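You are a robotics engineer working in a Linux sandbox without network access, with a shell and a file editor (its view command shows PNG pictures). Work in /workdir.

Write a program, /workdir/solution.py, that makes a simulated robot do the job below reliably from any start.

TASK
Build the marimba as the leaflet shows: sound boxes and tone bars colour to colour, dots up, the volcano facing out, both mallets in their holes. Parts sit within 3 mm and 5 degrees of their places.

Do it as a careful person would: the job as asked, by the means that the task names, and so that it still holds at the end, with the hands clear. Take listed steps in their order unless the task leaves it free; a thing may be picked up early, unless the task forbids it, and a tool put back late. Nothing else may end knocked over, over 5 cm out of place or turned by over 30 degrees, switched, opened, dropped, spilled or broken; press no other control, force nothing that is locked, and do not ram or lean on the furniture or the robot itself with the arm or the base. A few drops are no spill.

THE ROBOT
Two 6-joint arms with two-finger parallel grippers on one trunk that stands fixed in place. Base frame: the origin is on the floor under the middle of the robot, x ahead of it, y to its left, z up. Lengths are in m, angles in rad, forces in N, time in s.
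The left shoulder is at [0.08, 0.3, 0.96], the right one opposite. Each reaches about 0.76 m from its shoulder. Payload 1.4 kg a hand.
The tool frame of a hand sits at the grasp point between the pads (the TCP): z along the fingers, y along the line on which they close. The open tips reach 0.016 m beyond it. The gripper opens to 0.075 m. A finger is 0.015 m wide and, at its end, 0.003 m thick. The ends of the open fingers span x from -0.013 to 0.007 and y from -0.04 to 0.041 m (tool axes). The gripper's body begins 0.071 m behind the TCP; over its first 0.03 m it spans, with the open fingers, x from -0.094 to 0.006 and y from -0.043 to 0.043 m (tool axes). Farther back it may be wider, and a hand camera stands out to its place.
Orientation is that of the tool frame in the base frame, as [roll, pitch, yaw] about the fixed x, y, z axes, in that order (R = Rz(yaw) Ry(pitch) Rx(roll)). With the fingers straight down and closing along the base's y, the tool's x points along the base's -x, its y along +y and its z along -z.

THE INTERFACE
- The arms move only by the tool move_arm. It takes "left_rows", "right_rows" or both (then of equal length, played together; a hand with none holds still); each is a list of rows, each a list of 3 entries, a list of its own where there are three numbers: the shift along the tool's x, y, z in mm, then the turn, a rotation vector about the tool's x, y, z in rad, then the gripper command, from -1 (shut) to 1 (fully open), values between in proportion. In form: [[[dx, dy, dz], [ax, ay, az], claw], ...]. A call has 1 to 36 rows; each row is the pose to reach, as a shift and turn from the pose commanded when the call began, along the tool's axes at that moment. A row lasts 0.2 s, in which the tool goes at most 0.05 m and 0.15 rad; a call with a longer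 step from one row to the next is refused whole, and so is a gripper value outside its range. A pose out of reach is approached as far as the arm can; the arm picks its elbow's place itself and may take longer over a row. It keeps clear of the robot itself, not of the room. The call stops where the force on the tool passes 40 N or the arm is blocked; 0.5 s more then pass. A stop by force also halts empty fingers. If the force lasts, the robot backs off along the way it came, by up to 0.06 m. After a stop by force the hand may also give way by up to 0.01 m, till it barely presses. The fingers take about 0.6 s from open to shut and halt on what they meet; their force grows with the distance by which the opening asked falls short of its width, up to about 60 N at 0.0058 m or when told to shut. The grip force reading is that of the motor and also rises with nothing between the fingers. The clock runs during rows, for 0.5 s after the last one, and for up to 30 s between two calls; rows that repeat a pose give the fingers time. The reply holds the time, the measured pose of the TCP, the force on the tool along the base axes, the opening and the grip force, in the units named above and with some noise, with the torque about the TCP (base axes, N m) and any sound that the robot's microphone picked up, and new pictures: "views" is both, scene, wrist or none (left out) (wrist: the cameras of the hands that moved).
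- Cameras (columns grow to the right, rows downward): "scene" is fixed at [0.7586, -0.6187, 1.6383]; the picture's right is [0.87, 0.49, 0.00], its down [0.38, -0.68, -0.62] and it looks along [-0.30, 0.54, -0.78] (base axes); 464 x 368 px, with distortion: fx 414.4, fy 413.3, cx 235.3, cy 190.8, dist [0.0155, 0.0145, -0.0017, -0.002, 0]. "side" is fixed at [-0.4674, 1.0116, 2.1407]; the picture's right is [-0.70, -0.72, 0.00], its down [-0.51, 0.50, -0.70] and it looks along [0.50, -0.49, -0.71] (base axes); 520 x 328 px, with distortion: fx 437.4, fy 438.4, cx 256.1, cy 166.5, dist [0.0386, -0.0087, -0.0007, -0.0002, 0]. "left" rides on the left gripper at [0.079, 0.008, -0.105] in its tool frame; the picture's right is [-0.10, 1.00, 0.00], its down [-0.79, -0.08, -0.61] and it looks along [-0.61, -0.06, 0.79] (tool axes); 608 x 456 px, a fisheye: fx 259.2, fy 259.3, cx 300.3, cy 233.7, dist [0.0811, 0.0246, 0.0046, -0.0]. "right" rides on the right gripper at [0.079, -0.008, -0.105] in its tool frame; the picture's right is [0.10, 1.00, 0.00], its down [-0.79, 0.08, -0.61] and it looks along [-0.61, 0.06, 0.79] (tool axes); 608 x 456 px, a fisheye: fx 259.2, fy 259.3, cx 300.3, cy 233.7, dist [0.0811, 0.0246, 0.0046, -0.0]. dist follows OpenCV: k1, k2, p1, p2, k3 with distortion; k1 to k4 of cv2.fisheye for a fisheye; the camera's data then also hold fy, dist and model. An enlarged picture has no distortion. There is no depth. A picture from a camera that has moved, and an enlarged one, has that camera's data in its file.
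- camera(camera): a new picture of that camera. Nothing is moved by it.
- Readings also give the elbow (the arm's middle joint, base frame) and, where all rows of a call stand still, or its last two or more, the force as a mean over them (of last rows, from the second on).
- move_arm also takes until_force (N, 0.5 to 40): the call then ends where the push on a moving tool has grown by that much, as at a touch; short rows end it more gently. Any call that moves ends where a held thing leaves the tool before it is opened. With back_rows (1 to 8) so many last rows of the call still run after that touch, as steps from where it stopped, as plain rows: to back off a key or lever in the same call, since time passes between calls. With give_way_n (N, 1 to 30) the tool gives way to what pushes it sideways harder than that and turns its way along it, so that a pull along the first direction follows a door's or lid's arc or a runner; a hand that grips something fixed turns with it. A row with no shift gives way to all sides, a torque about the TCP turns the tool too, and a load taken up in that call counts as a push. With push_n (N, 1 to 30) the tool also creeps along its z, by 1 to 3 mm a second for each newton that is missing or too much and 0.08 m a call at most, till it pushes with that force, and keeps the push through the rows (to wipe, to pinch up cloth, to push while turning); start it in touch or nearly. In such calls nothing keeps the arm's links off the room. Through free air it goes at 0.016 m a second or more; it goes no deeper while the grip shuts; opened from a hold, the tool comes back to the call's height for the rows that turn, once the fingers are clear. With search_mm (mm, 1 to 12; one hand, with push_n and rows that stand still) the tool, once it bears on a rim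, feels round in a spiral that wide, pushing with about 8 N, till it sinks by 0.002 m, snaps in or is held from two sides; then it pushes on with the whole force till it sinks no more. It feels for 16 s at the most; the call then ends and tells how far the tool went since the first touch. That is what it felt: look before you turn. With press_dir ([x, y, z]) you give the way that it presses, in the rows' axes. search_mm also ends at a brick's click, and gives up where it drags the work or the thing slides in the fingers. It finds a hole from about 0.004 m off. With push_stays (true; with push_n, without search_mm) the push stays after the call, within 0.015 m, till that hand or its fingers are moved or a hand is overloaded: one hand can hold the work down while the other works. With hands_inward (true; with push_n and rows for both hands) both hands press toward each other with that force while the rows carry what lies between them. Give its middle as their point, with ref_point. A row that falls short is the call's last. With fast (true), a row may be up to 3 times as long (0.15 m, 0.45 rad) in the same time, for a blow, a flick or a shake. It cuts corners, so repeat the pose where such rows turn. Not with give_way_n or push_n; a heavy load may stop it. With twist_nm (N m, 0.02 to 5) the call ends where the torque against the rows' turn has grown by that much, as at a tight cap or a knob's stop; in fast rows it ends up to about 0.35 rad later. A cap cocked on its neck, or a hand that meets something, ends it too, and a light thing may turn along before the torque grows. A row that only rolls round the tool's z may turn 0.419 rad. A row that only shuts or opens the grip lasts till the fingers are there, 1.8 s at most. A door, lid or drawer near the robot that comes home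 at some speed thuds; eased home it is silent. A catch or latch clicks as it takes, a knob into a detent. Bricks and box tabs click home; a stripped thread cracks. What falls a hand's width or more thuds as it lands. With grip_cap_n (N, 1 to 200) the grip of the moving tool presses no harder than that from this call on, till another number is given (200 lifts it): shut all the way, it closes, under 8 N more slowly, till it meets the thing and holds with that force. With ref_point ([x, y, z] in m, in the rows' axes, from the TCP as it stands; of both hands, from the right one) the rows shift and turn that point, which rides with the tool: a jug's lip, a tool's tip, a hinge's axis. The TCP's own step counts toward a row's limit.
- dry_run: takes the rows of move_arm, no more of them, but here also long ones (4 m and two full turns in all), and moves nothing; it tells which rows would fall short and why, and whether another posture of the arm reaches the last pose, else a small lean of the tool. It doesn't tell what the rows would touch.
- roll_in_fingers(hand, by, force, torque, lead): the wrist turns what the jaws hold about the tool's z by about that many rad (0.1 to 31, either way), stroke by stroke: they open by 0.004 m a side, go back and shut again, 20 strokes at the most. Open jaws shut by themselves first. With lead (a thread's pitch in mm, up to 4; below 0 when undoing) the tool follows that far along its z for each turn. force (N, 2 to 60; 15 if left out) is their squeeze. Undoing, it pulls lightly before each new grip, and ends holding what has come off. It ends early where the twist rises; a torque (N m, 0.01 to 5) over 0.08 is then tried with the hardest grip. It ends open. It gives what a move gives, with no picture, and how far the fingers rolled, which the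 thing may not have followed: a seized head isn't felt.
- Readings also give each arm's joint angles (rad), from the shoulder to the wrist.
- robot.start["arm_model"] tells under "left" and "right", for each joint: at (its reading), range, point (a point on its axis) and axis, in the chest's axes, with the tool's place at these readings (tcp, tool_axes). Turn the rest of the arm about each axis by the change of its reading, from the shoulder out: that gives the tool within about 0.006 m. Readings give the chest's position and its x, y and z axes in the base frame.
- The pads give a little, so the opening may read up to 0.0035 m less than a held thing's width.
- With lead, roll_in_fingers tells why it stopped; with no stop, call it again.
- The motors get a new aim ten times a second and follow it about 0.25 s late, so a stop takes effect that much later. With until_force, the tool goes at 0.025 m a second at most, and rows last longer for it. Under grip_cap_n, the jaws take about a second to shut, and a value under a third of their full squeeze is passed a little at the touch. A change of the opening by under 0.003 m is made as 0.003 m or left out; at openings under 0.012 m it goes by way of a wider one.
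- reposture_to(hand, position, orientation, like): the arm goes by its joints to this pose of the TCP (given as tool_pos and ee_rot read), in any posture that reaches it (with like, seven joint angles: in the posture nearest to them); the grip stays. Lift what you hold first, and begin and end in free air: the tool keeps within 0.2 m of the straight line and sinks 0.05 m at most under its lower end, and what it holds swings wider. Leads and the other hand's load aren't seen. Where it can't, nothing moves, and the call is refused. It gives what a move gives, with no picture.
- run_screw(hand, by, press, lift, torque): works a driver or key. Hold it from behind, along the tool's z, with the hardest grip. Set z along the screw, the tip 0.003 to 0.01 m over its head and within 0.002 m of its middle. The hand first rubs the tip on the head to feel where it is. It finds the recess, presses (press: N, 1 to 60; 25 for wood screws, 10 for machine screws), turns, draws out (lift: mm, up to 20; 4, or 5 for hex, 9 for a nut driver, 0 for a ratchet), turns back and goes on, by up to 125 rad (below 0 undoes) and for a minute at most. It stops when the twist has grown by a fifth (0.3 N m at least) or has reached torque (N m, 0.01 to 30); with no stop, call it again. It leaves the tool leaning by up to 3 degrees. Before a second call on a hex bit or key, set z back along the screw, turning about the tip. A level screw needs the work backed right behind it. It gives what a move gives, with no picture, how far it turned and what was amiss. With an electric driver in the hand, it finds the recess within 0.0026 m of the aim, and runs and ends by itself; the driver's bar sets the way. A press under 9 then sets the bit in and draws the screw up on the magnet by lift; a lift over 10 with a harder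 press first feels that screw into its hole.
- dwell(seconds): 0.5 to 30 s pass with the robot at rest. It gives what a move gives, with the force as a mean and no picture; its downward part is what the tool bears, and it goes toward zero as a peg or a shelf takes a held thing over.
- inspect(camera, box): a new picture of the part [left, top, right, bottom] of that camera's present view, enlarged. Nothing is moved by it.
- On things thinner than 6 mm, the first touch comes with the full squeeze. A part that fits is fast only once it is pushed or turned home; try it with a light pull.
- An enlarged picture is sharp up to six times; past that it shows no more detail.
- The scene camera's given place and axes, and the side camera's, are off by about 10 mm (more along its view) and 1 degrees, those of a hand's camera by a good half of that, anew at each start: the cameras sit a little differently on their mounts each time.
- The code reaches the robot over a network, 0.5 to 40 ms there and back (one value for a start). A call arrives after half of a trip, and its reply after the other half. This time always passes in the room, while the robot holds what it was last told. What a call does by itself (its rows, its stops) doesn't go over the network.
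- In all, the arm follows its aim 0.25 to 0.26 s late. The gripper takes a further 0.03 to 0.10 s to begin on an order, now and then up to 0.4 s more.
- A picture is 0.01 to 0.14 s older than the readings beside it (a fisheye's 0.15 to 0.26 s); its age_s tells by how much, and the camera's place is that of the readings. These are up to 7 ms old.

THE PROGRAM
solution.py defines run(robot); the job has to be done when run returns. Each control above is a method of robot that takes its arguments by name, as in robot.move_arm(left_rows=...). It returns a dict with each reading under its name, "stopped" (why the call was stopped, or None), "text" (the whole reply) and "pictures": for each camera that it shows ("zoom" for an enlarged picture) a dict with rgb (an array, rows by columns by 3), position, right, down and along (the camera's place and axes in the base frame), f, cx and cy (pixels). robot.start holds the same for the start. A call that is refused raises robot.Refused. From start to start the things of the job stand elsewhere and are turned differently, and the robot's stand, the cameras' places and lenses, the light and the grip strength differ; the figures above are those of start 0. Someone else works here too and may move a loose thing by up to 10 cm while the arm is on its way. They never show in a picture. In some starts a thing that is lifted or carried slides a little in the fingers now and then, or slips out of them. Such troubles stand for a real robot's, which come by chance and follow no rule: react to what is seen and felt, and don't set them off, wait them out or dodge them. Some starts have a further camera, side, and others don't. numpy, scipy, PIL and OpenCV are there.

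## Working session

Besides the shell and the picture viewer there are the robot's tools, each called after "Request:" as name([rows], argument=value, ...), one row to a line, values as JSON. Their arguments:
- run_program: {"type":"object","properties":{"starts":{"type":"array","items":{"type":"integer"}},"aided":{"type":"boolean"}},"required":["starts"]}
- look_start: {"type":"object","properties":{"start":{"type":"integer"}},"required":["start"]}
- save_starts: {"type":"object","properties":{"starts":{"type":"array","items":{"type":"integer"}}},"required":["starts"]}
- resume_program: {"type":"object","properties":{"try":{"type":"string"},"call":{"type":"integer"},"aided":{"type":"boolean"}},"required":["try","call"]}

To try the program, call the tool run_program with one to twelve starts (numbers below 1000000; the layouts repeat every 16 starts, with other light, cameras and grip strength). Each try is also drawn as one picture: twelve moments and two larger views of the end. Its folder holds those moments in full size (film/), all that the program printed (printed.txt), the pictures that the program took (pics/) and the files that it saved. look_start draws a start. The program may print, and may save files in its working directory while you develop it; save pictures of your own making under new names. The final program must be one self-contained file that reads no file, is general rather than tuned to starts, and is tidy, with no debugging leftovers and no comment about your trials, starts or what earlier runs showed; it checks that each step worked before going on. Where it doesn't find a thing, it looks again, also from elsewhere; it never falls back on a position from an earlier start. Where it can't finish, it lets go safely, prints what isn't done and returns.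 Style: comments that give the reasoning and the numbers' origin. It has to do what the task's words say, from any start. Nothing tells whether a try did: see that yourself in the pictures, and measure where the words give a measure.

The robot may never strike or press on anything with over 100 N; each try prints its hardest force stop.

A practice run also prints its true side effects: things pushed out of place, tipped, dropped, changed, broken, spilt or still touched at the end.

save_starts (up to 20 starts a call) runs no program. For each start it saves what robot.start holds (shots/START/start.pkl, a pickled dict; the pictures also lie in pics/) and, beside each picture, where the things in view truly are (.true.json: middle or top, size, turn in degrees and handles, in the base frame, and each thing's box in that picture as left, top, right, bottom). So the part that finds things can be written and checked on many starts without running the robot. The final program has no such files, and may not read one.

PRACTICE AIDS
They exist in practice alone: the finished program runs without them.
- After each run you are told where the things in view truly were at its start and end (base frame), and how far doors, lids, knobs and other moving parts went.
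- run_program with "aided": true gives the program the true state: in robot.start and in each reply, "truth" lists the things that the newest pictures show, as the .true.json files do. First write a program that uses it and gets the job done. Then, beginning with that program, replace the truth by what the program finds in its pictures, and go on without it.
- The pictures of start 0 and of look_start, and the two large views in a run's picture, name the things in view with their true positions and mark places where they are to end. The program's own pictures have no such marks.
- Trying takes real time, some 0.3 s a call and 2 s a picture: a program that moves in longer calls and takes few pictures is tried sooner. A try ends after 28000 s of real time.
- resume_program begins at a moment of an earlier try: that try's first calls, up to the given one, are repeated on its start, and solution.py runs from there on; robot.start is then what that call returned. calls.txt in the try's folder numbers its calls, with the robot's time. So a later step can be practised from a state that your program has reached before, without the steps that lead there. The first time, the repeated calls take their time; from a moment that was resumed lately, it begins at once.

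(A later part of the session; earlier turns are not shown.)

View /workdir/v/e0.png

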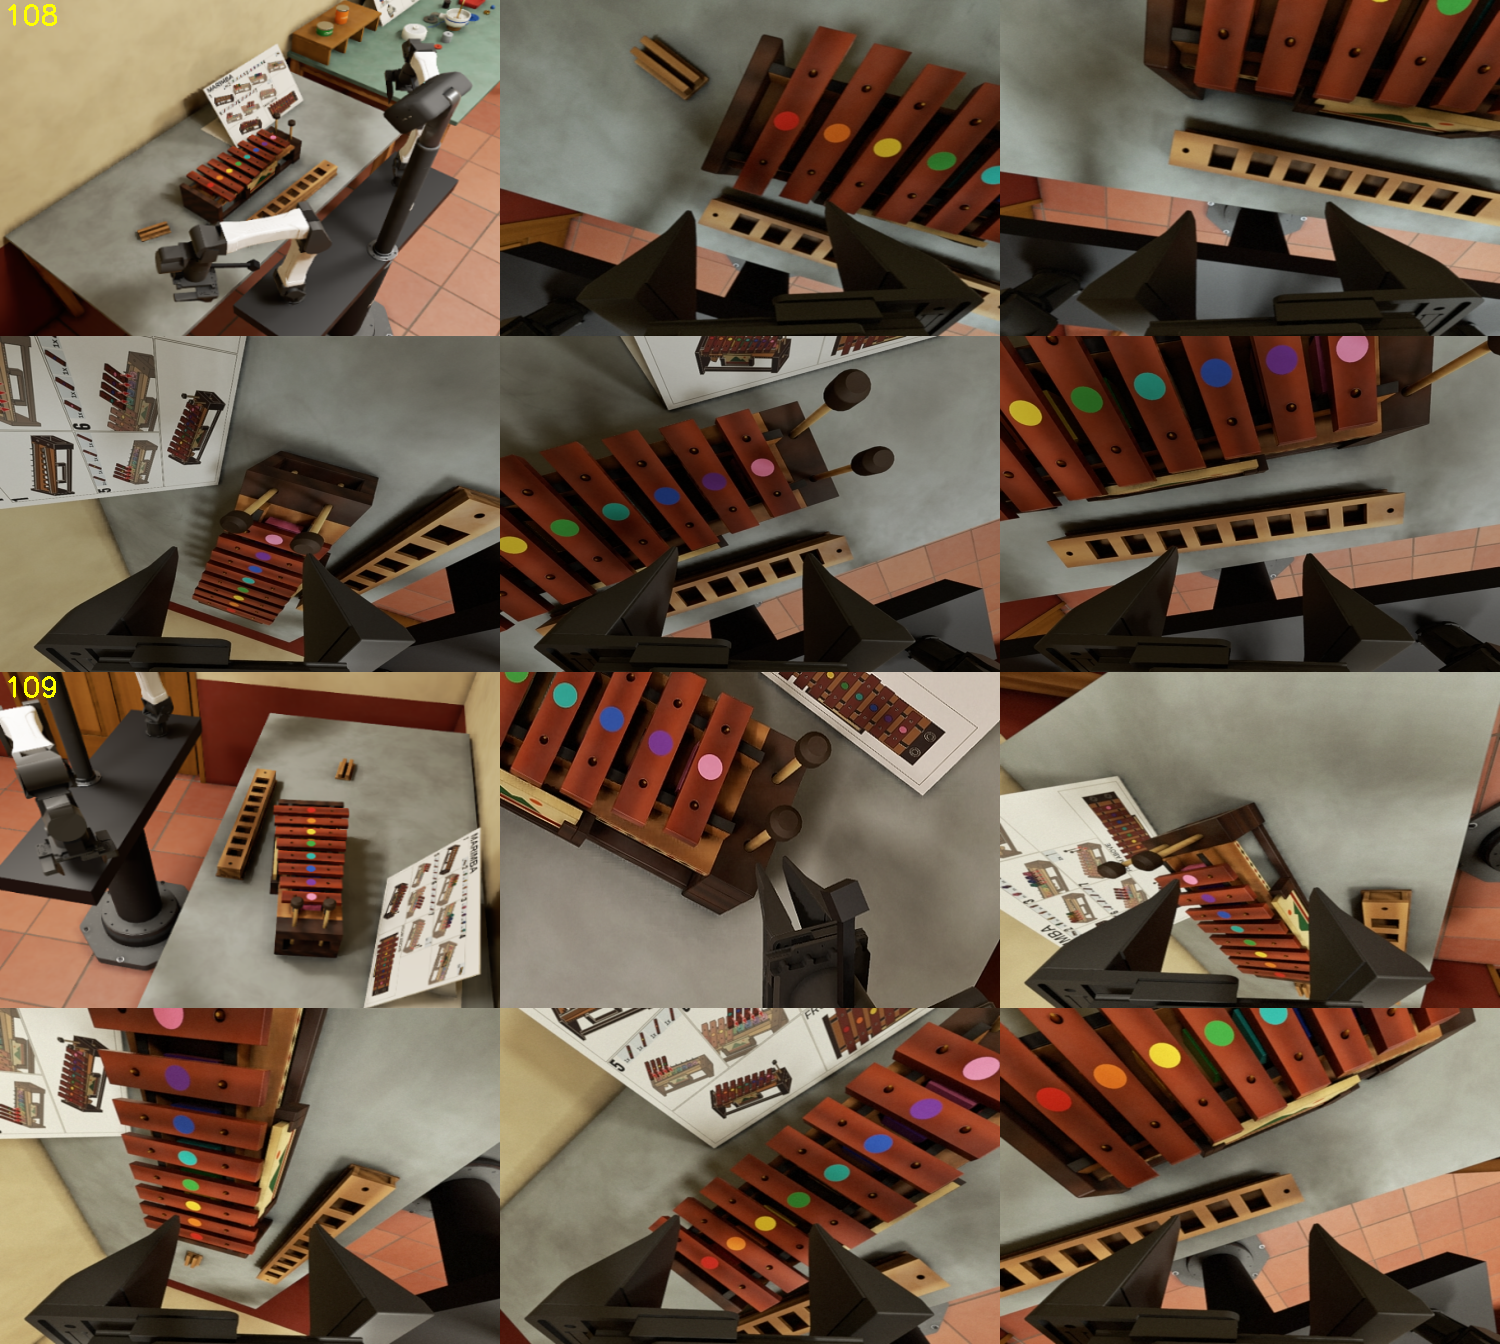

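View /workdir/v/e1.png

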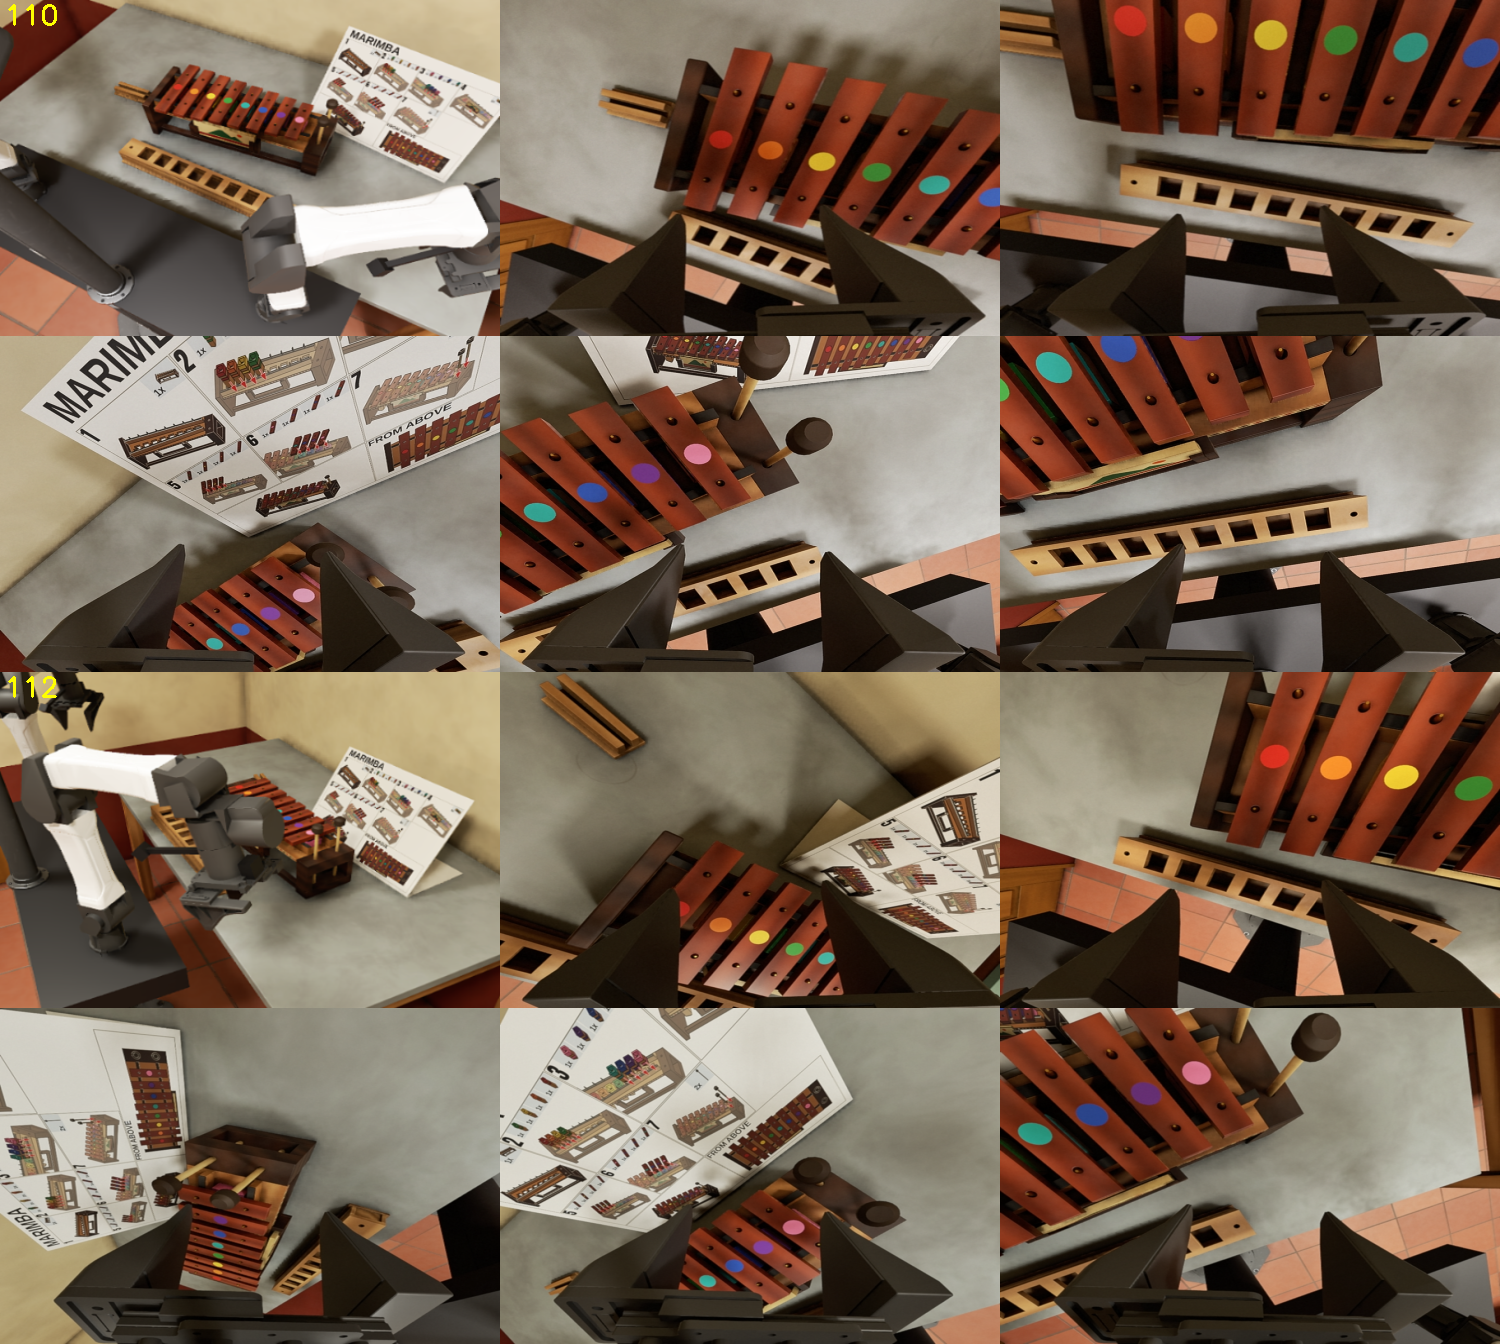

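View /workdir/v/e2.png

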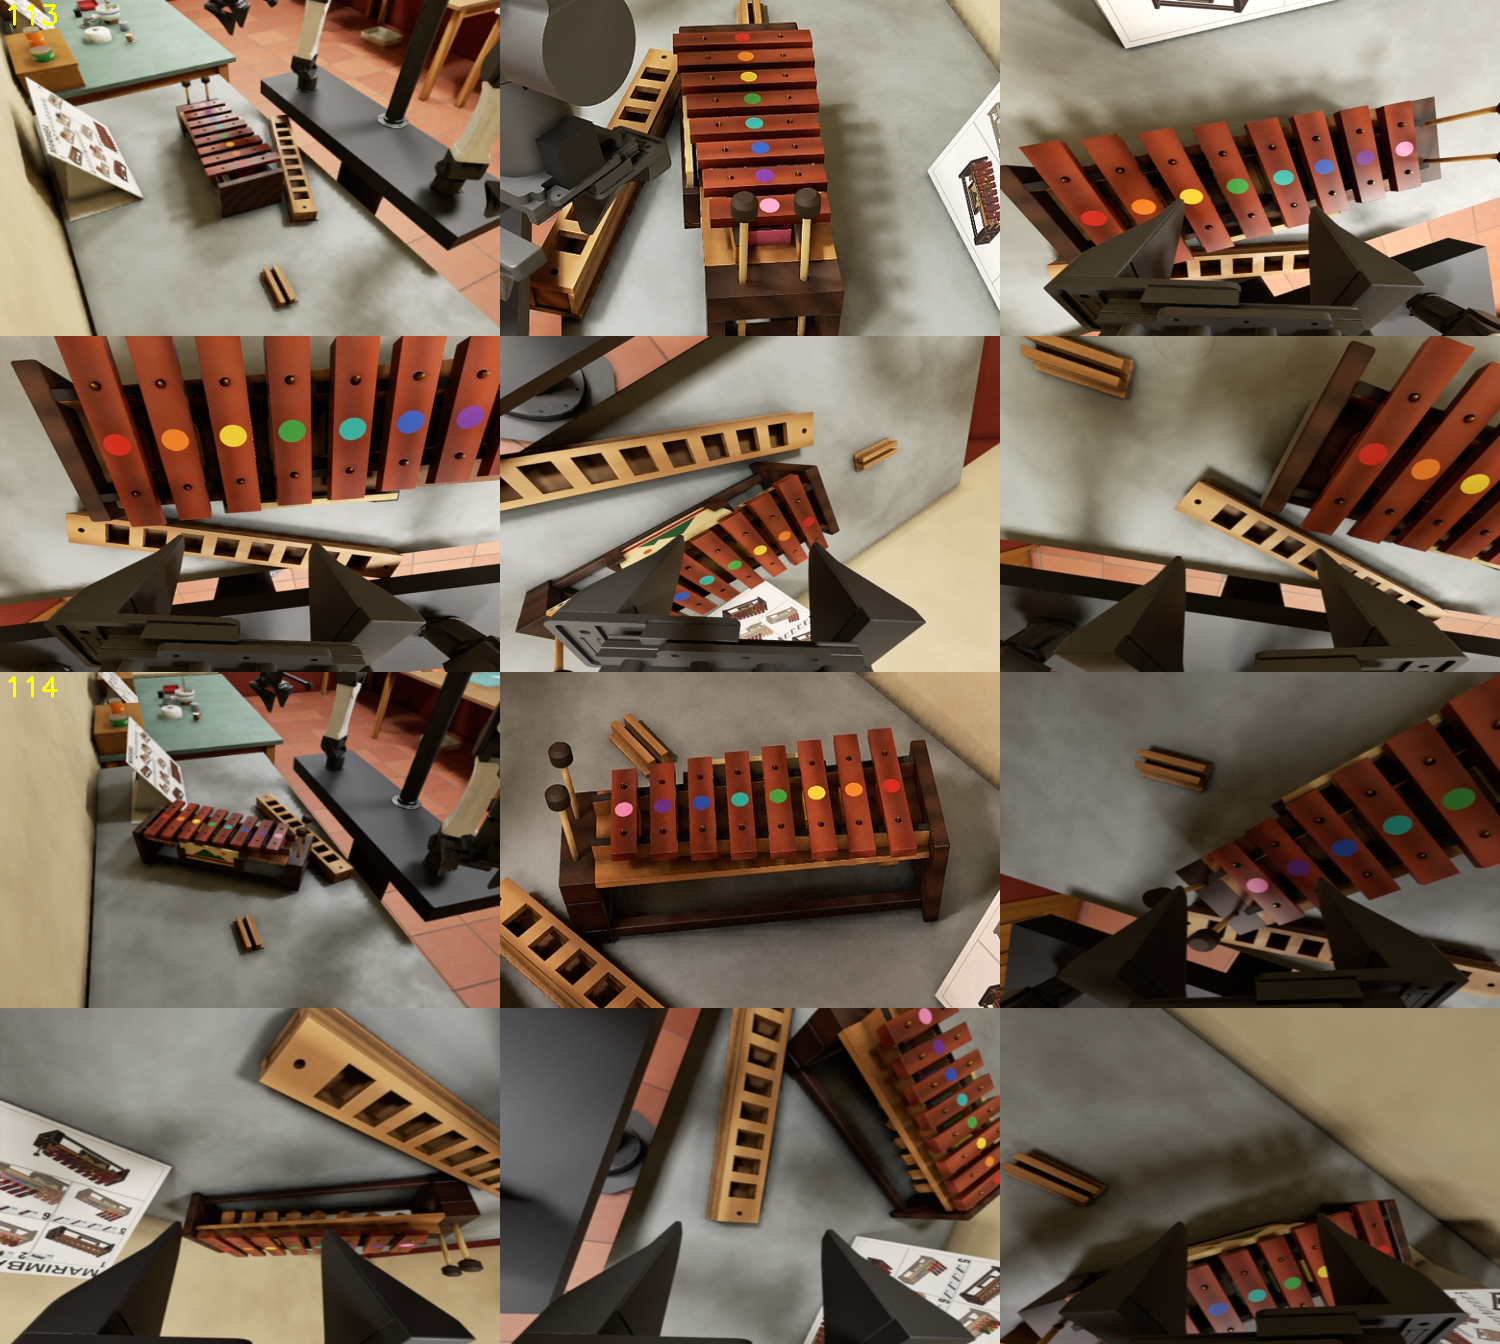

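View /workdir/v/e3.png

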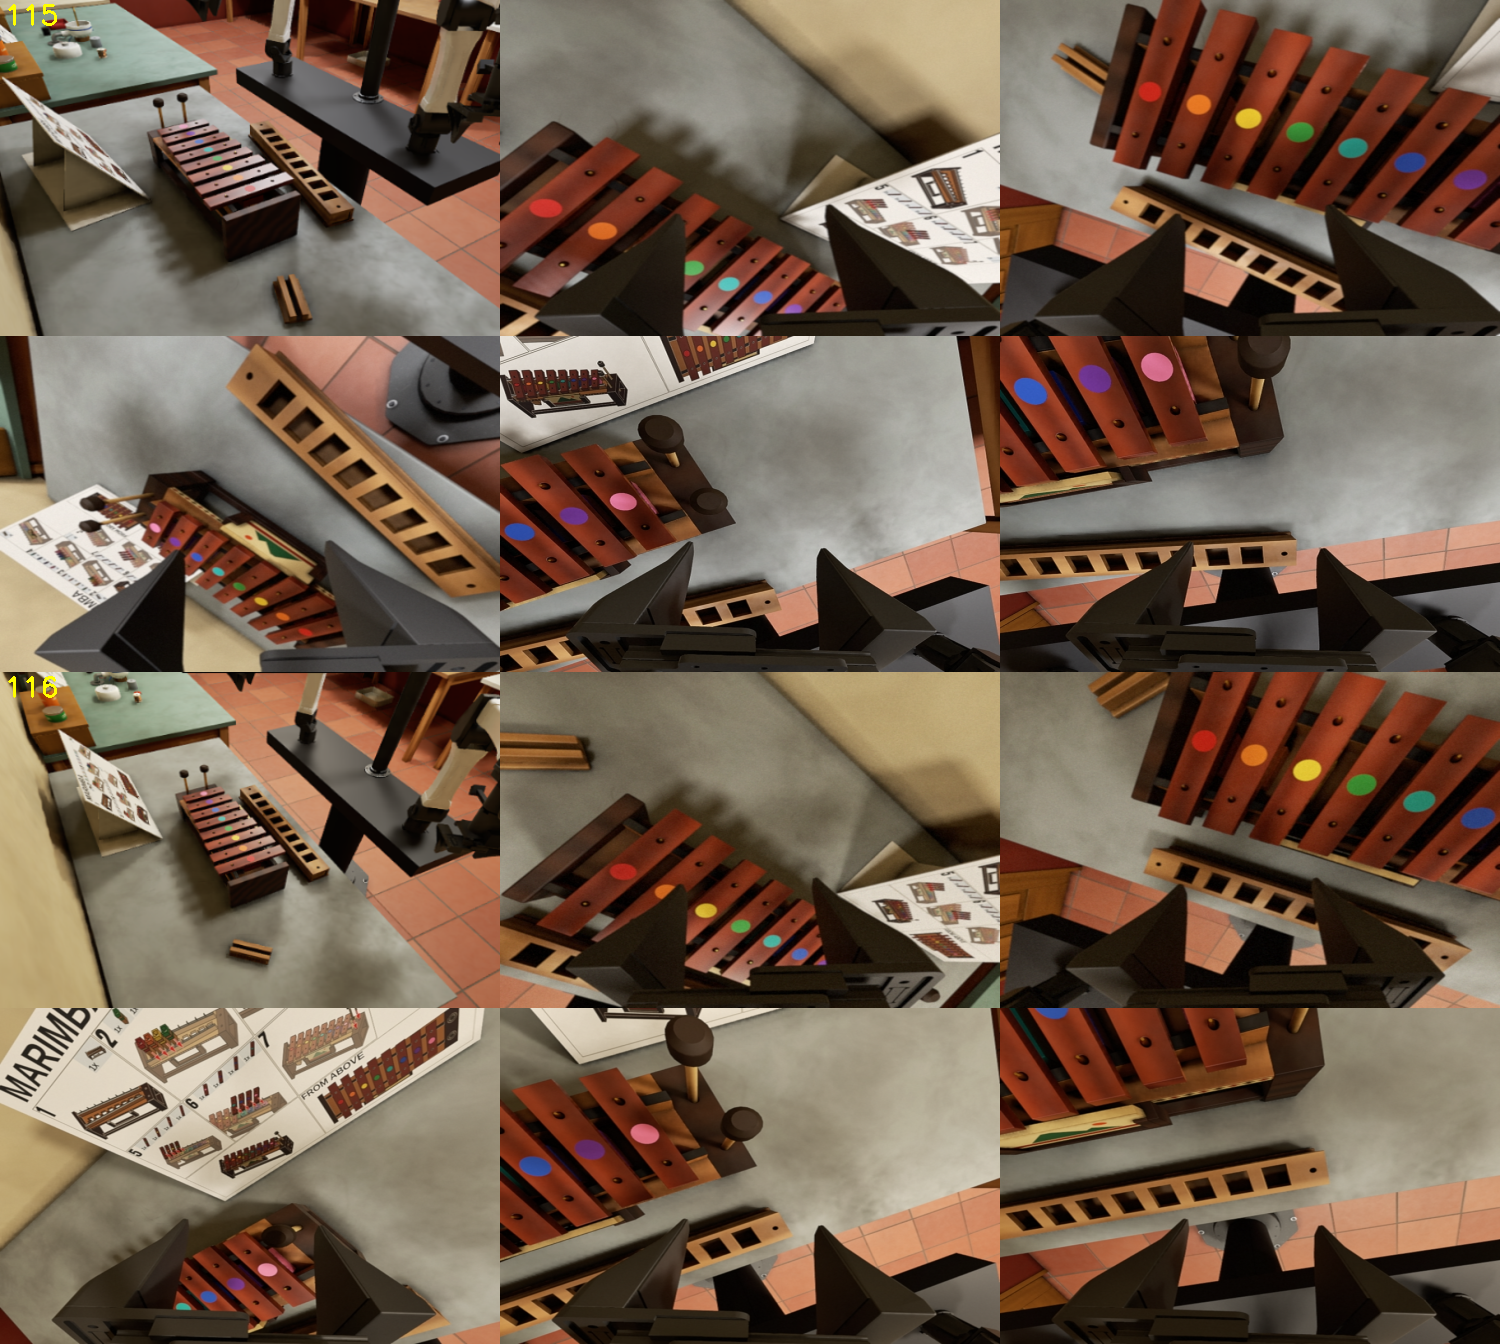

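View /workdir/v/e4.png

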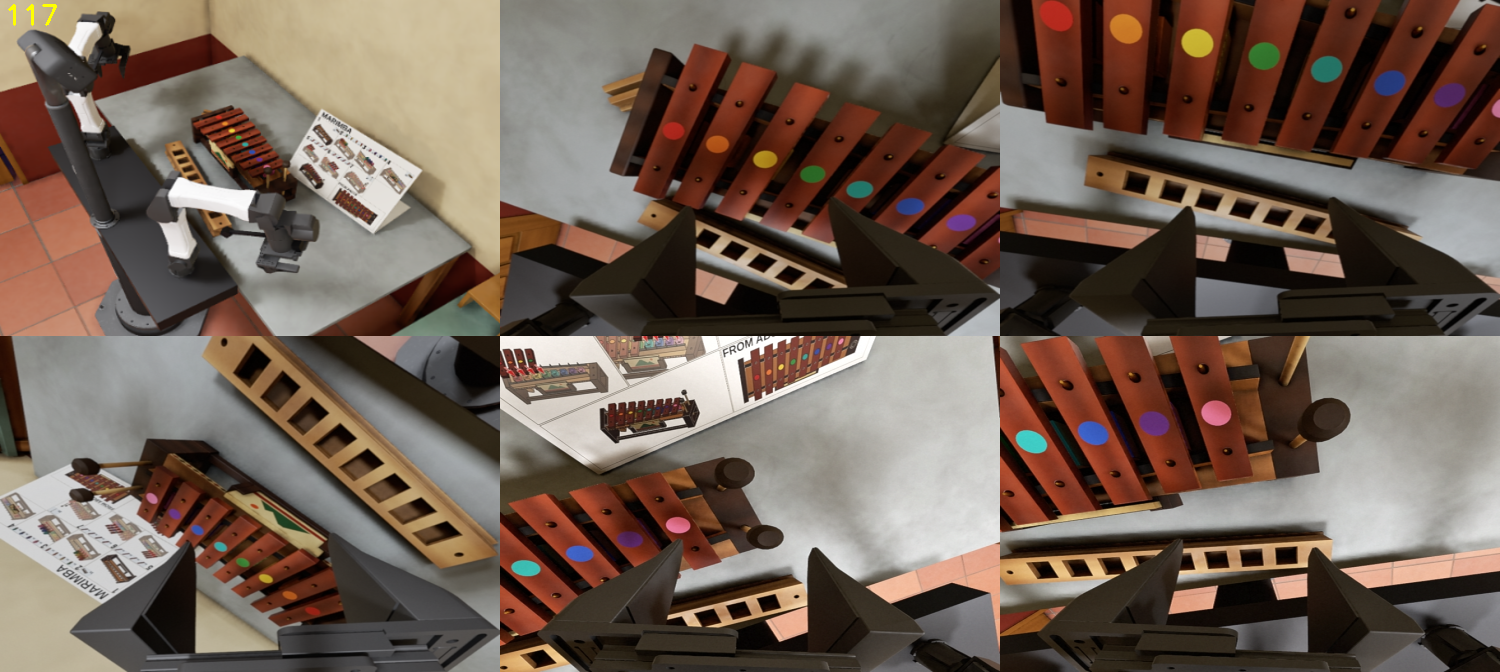

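View /workdir/runs/025_start111/film.png

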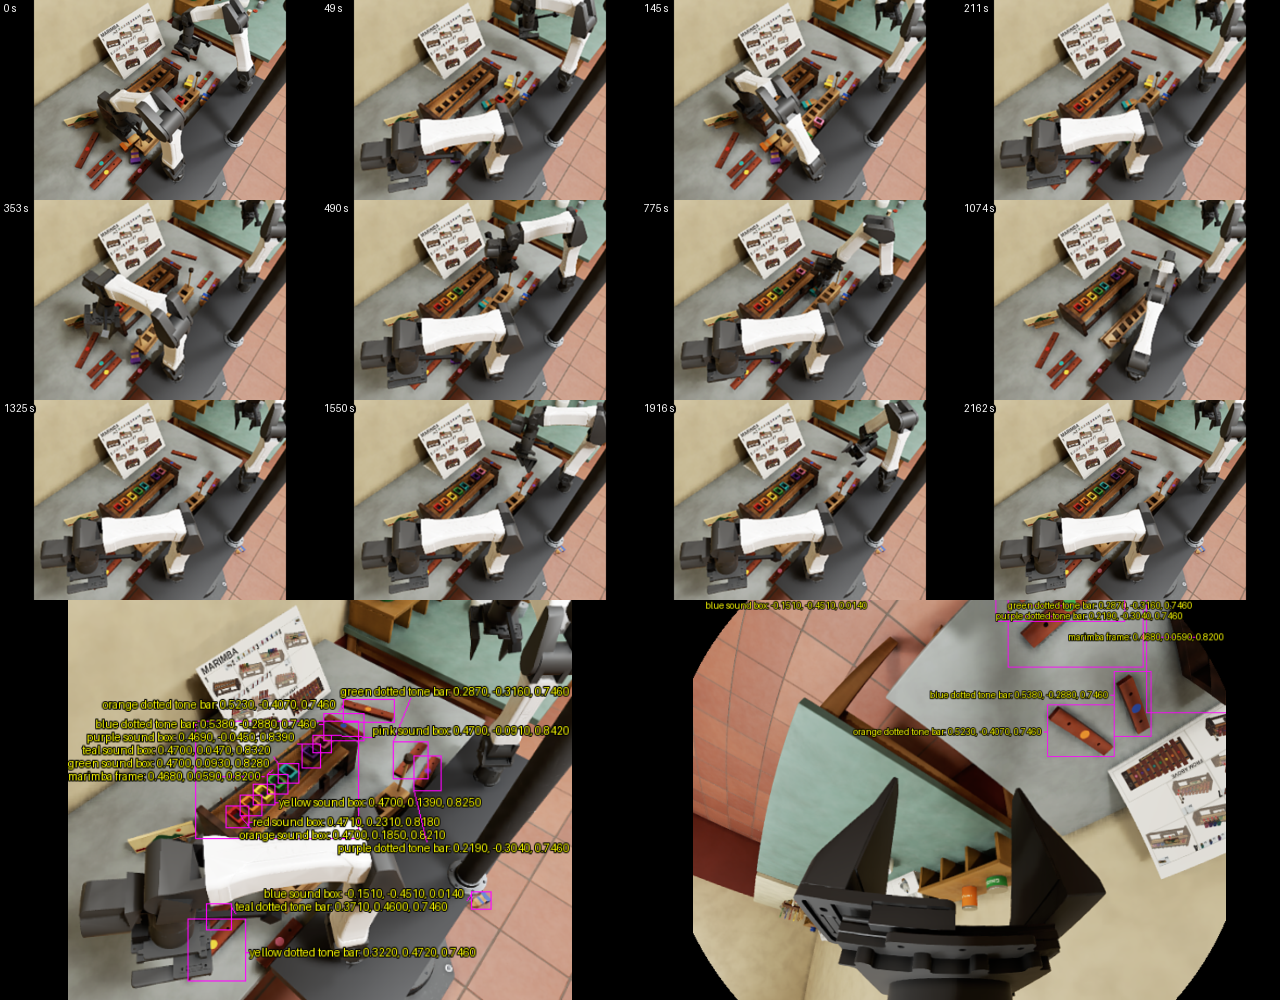

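View /workdir/runs/025_start114/film.png

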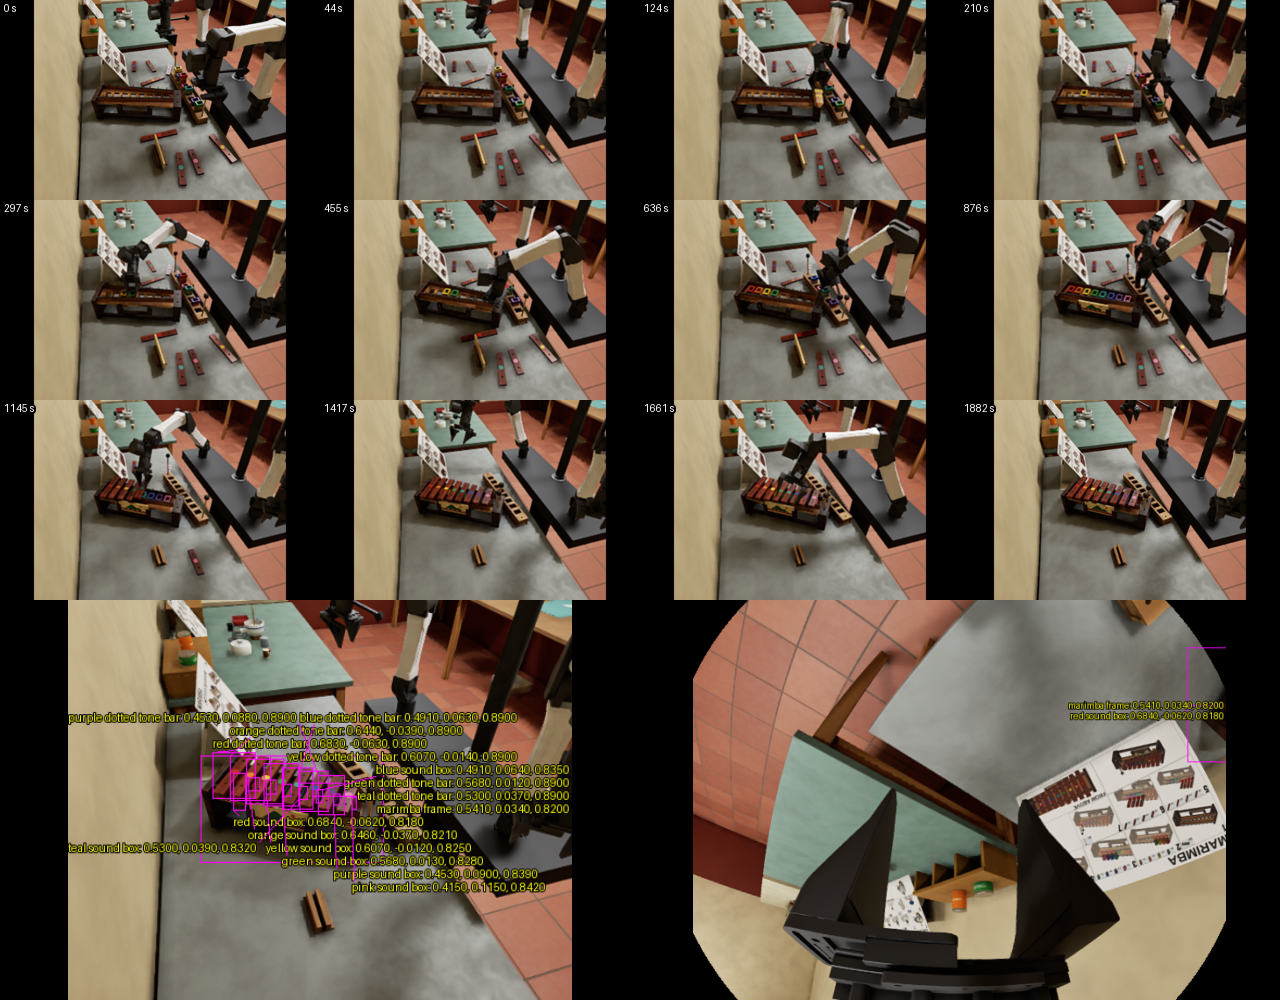

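View /workdir/runs/025_start113/film.png

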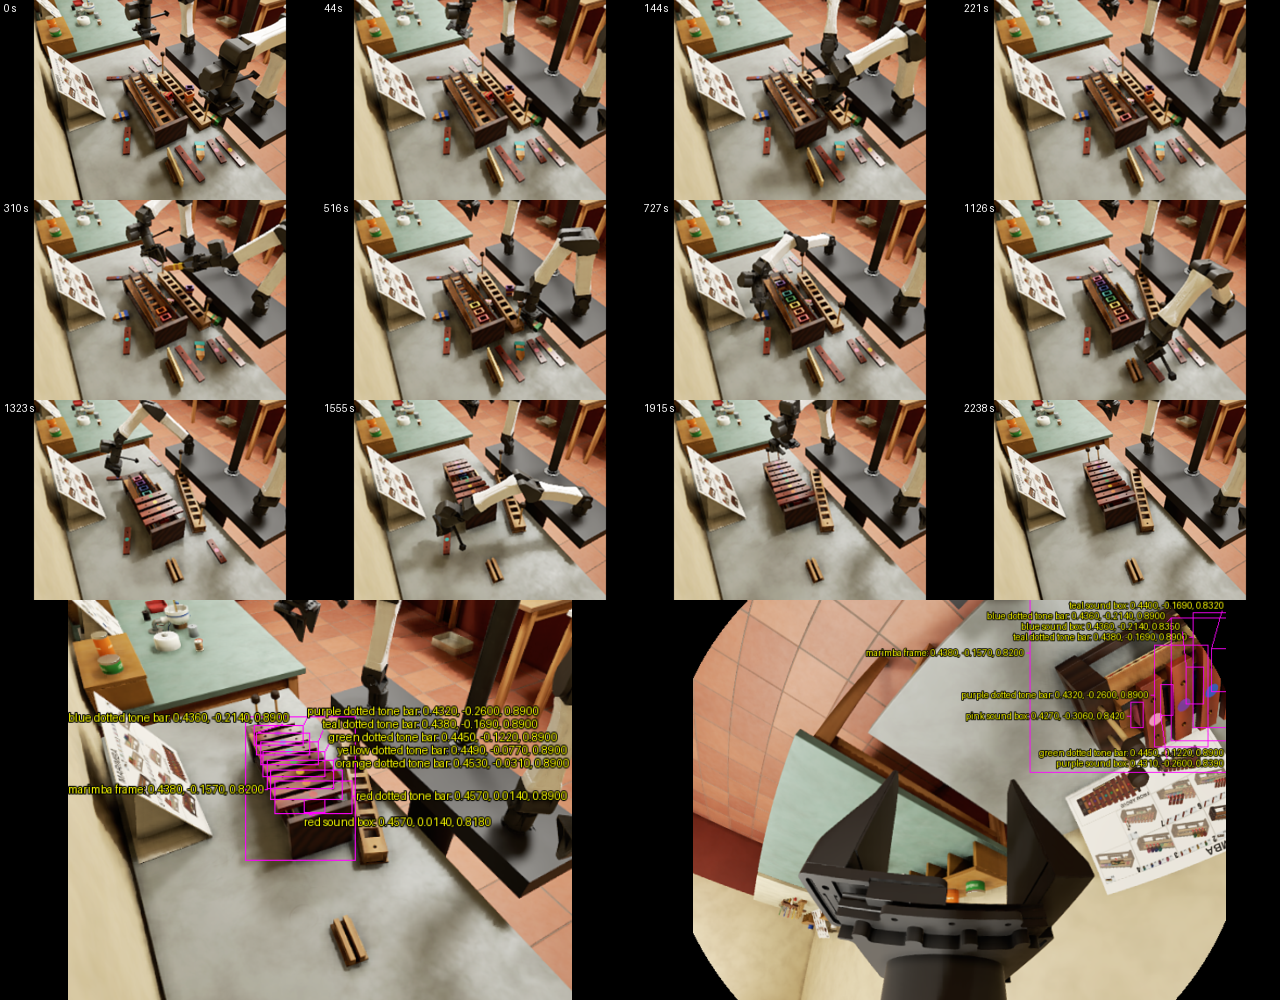

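```bash
cd /workdir; for s in 113 114; do echo == $s; cat runs/025_start$s/printed.txt; wc -l runs/025_start$s/calls.txt; ls runs/025_start$s/pics | wc -l; done; wc -l runs/025_start111/calls.txt; head -c 1500 runs/025_start111/calls.txt; ls runs/025_start111/pics | head -30; wc -l src/*
```

```text
== 113
Setback: the left arm was stopped: stopped in row 20 (left hand): the arm was blocked (forearm on something outside); the commanded pose is now the measured one.
Setback: the teal bar hardly moved.
Setback: the frame isn't where it should be.
Setback: the frame isn't where it should be.
Setback: the frame isn't where it should be.
Setback: the frame isn't where it should be.
Setback: the frame isn't where it should be.
Setback: the frame isn't where it should be.
Setback: the frame isn't where it should be.
Setback: the frame isn't where it should be.
The marimba is built.
1255 runs/025_start113/calls.txt
1014
== 114
Setback: the frame isn't where it should be.
Setback: the frame isn't where it should be.
Setback: the frame isn't where it should be.
Setback: the frame isn't where it should be.
Setback: the frame isn't where it should be.
Setback: the frame isn't where it should be.
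Setback: the frame isn't where it should be.
Setback: the frame isn't where it should be.
The marimba is built.
1044 runs/025_start114/calls.txt
854
1137 runs/025_start111/calls.txt
1 1.8 s move_arm
2 3.5 s move_arm
3 6.7 s move_arm
4 10.6 s move_arm
5 10.7 s inspect
6 10.7 s inspect
7 10.8 s inspect
8 10.8 s inspect
9 10.8 s inspect
10 10.9 s inspect
11 10.9 s inspect
12 11.0 s inspect
13 11.0 s inspect
14 11.1 s inspect
15 11.1 s inspect
16 11.2 s inspect
17 16.3 s move_arm
18 16.4 s inspect
19 18.7 s move_arm
20 18.8 s inspect
21 21.1 s move_arm
22 21.2 s inspect
23 23.8 s move_arm
24 23.8 s inspect
25 25.9 s move_arm
26 26.0 s inspect
27 28.2 s move_arm
28 28.2 s inspect
29 34.2 s move_arm
30 34.2 s inspect
31 37.8 s move_arm
32 37.8 s inspect
33 41.0 s move_arm
34 41.0 s inspect
35 43.8 s move_arm
36 49.0 s move_arm
37 49.0 s inspect
38 51.4 s move_arm
39 51.4 s inspect
40 53.8 s move_arm
41 53.8 s inspect
42 56.4 s move_arm
43 56.4 s inspect
44 58.6 s move_arm
45 58.6 s inspect
46 60.8 s move_arm
47 60.8 s inspect
48 66.8 s move_arm
49 66.8 s inspect
50 70.4 s move_arm
51 70.5 s inspect
52 73.6 s move_arm
53 73.7 s inspect
54 76.5 s move_arm
55 112.4 s move_arm
56 112.4 s inspect
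57 114.7 s move_arm
58 114.7 s inspect
59 116.6 s move_arm
60 118.1 s move_arm
61 120.0 s move_arm
62 122.0 s move_arm
63 122.0 s inspect
64 130.1 s move_arm
65 131.8 s move_arm
66 131.8 s inspect
67 133.5 s move_arm
68 133.6 s inspect
69 133.6 s inspect
70 133.7 s inspect
71 135.7 s move_arm
72 137.0 s move_arm
73 138.9 s move_arm
74 140.9 s move_arm
75 142.8 s move_arm
76 142.8 s inspect
77 142.9 s inspect
78 143.0 s inspect
79 144.6 s move_arm
80 146.8 s move_arm
81 146000_left.json
000_left.png
000_right.json
000_right.png
000_scene.json
000_scene.png
000_side.json
000_side.png
006_zoom.json
006_zoom.png
007_zoom.json
007_zoom.png
008_zoom.json
008_zoom.png
009_zoom.json
009_zoom.png
010_zoom.json
010_zoom.png
011_zoom.json
011_zoom.png
012_zoom.json
012_zoom.png
013_zoom.json
013_zoom.png
014_zoom.json
014_zoom.png
015_zoom.json
015_zoom.png
016_zoom.json
016_zoom.png
   125 src/a_geom.py
   206 src/b_shape.py
   148 src/c_models.py
   306 src/d_fit.py
   362 src/e_arm.py
   217 src/f_find.py
   622 src/g_world.py
   341 src/h_plan.py
   325 src/i_hands.py
   335 src/j_nudge.py
   339 src/k_task.py
  3326 total
```

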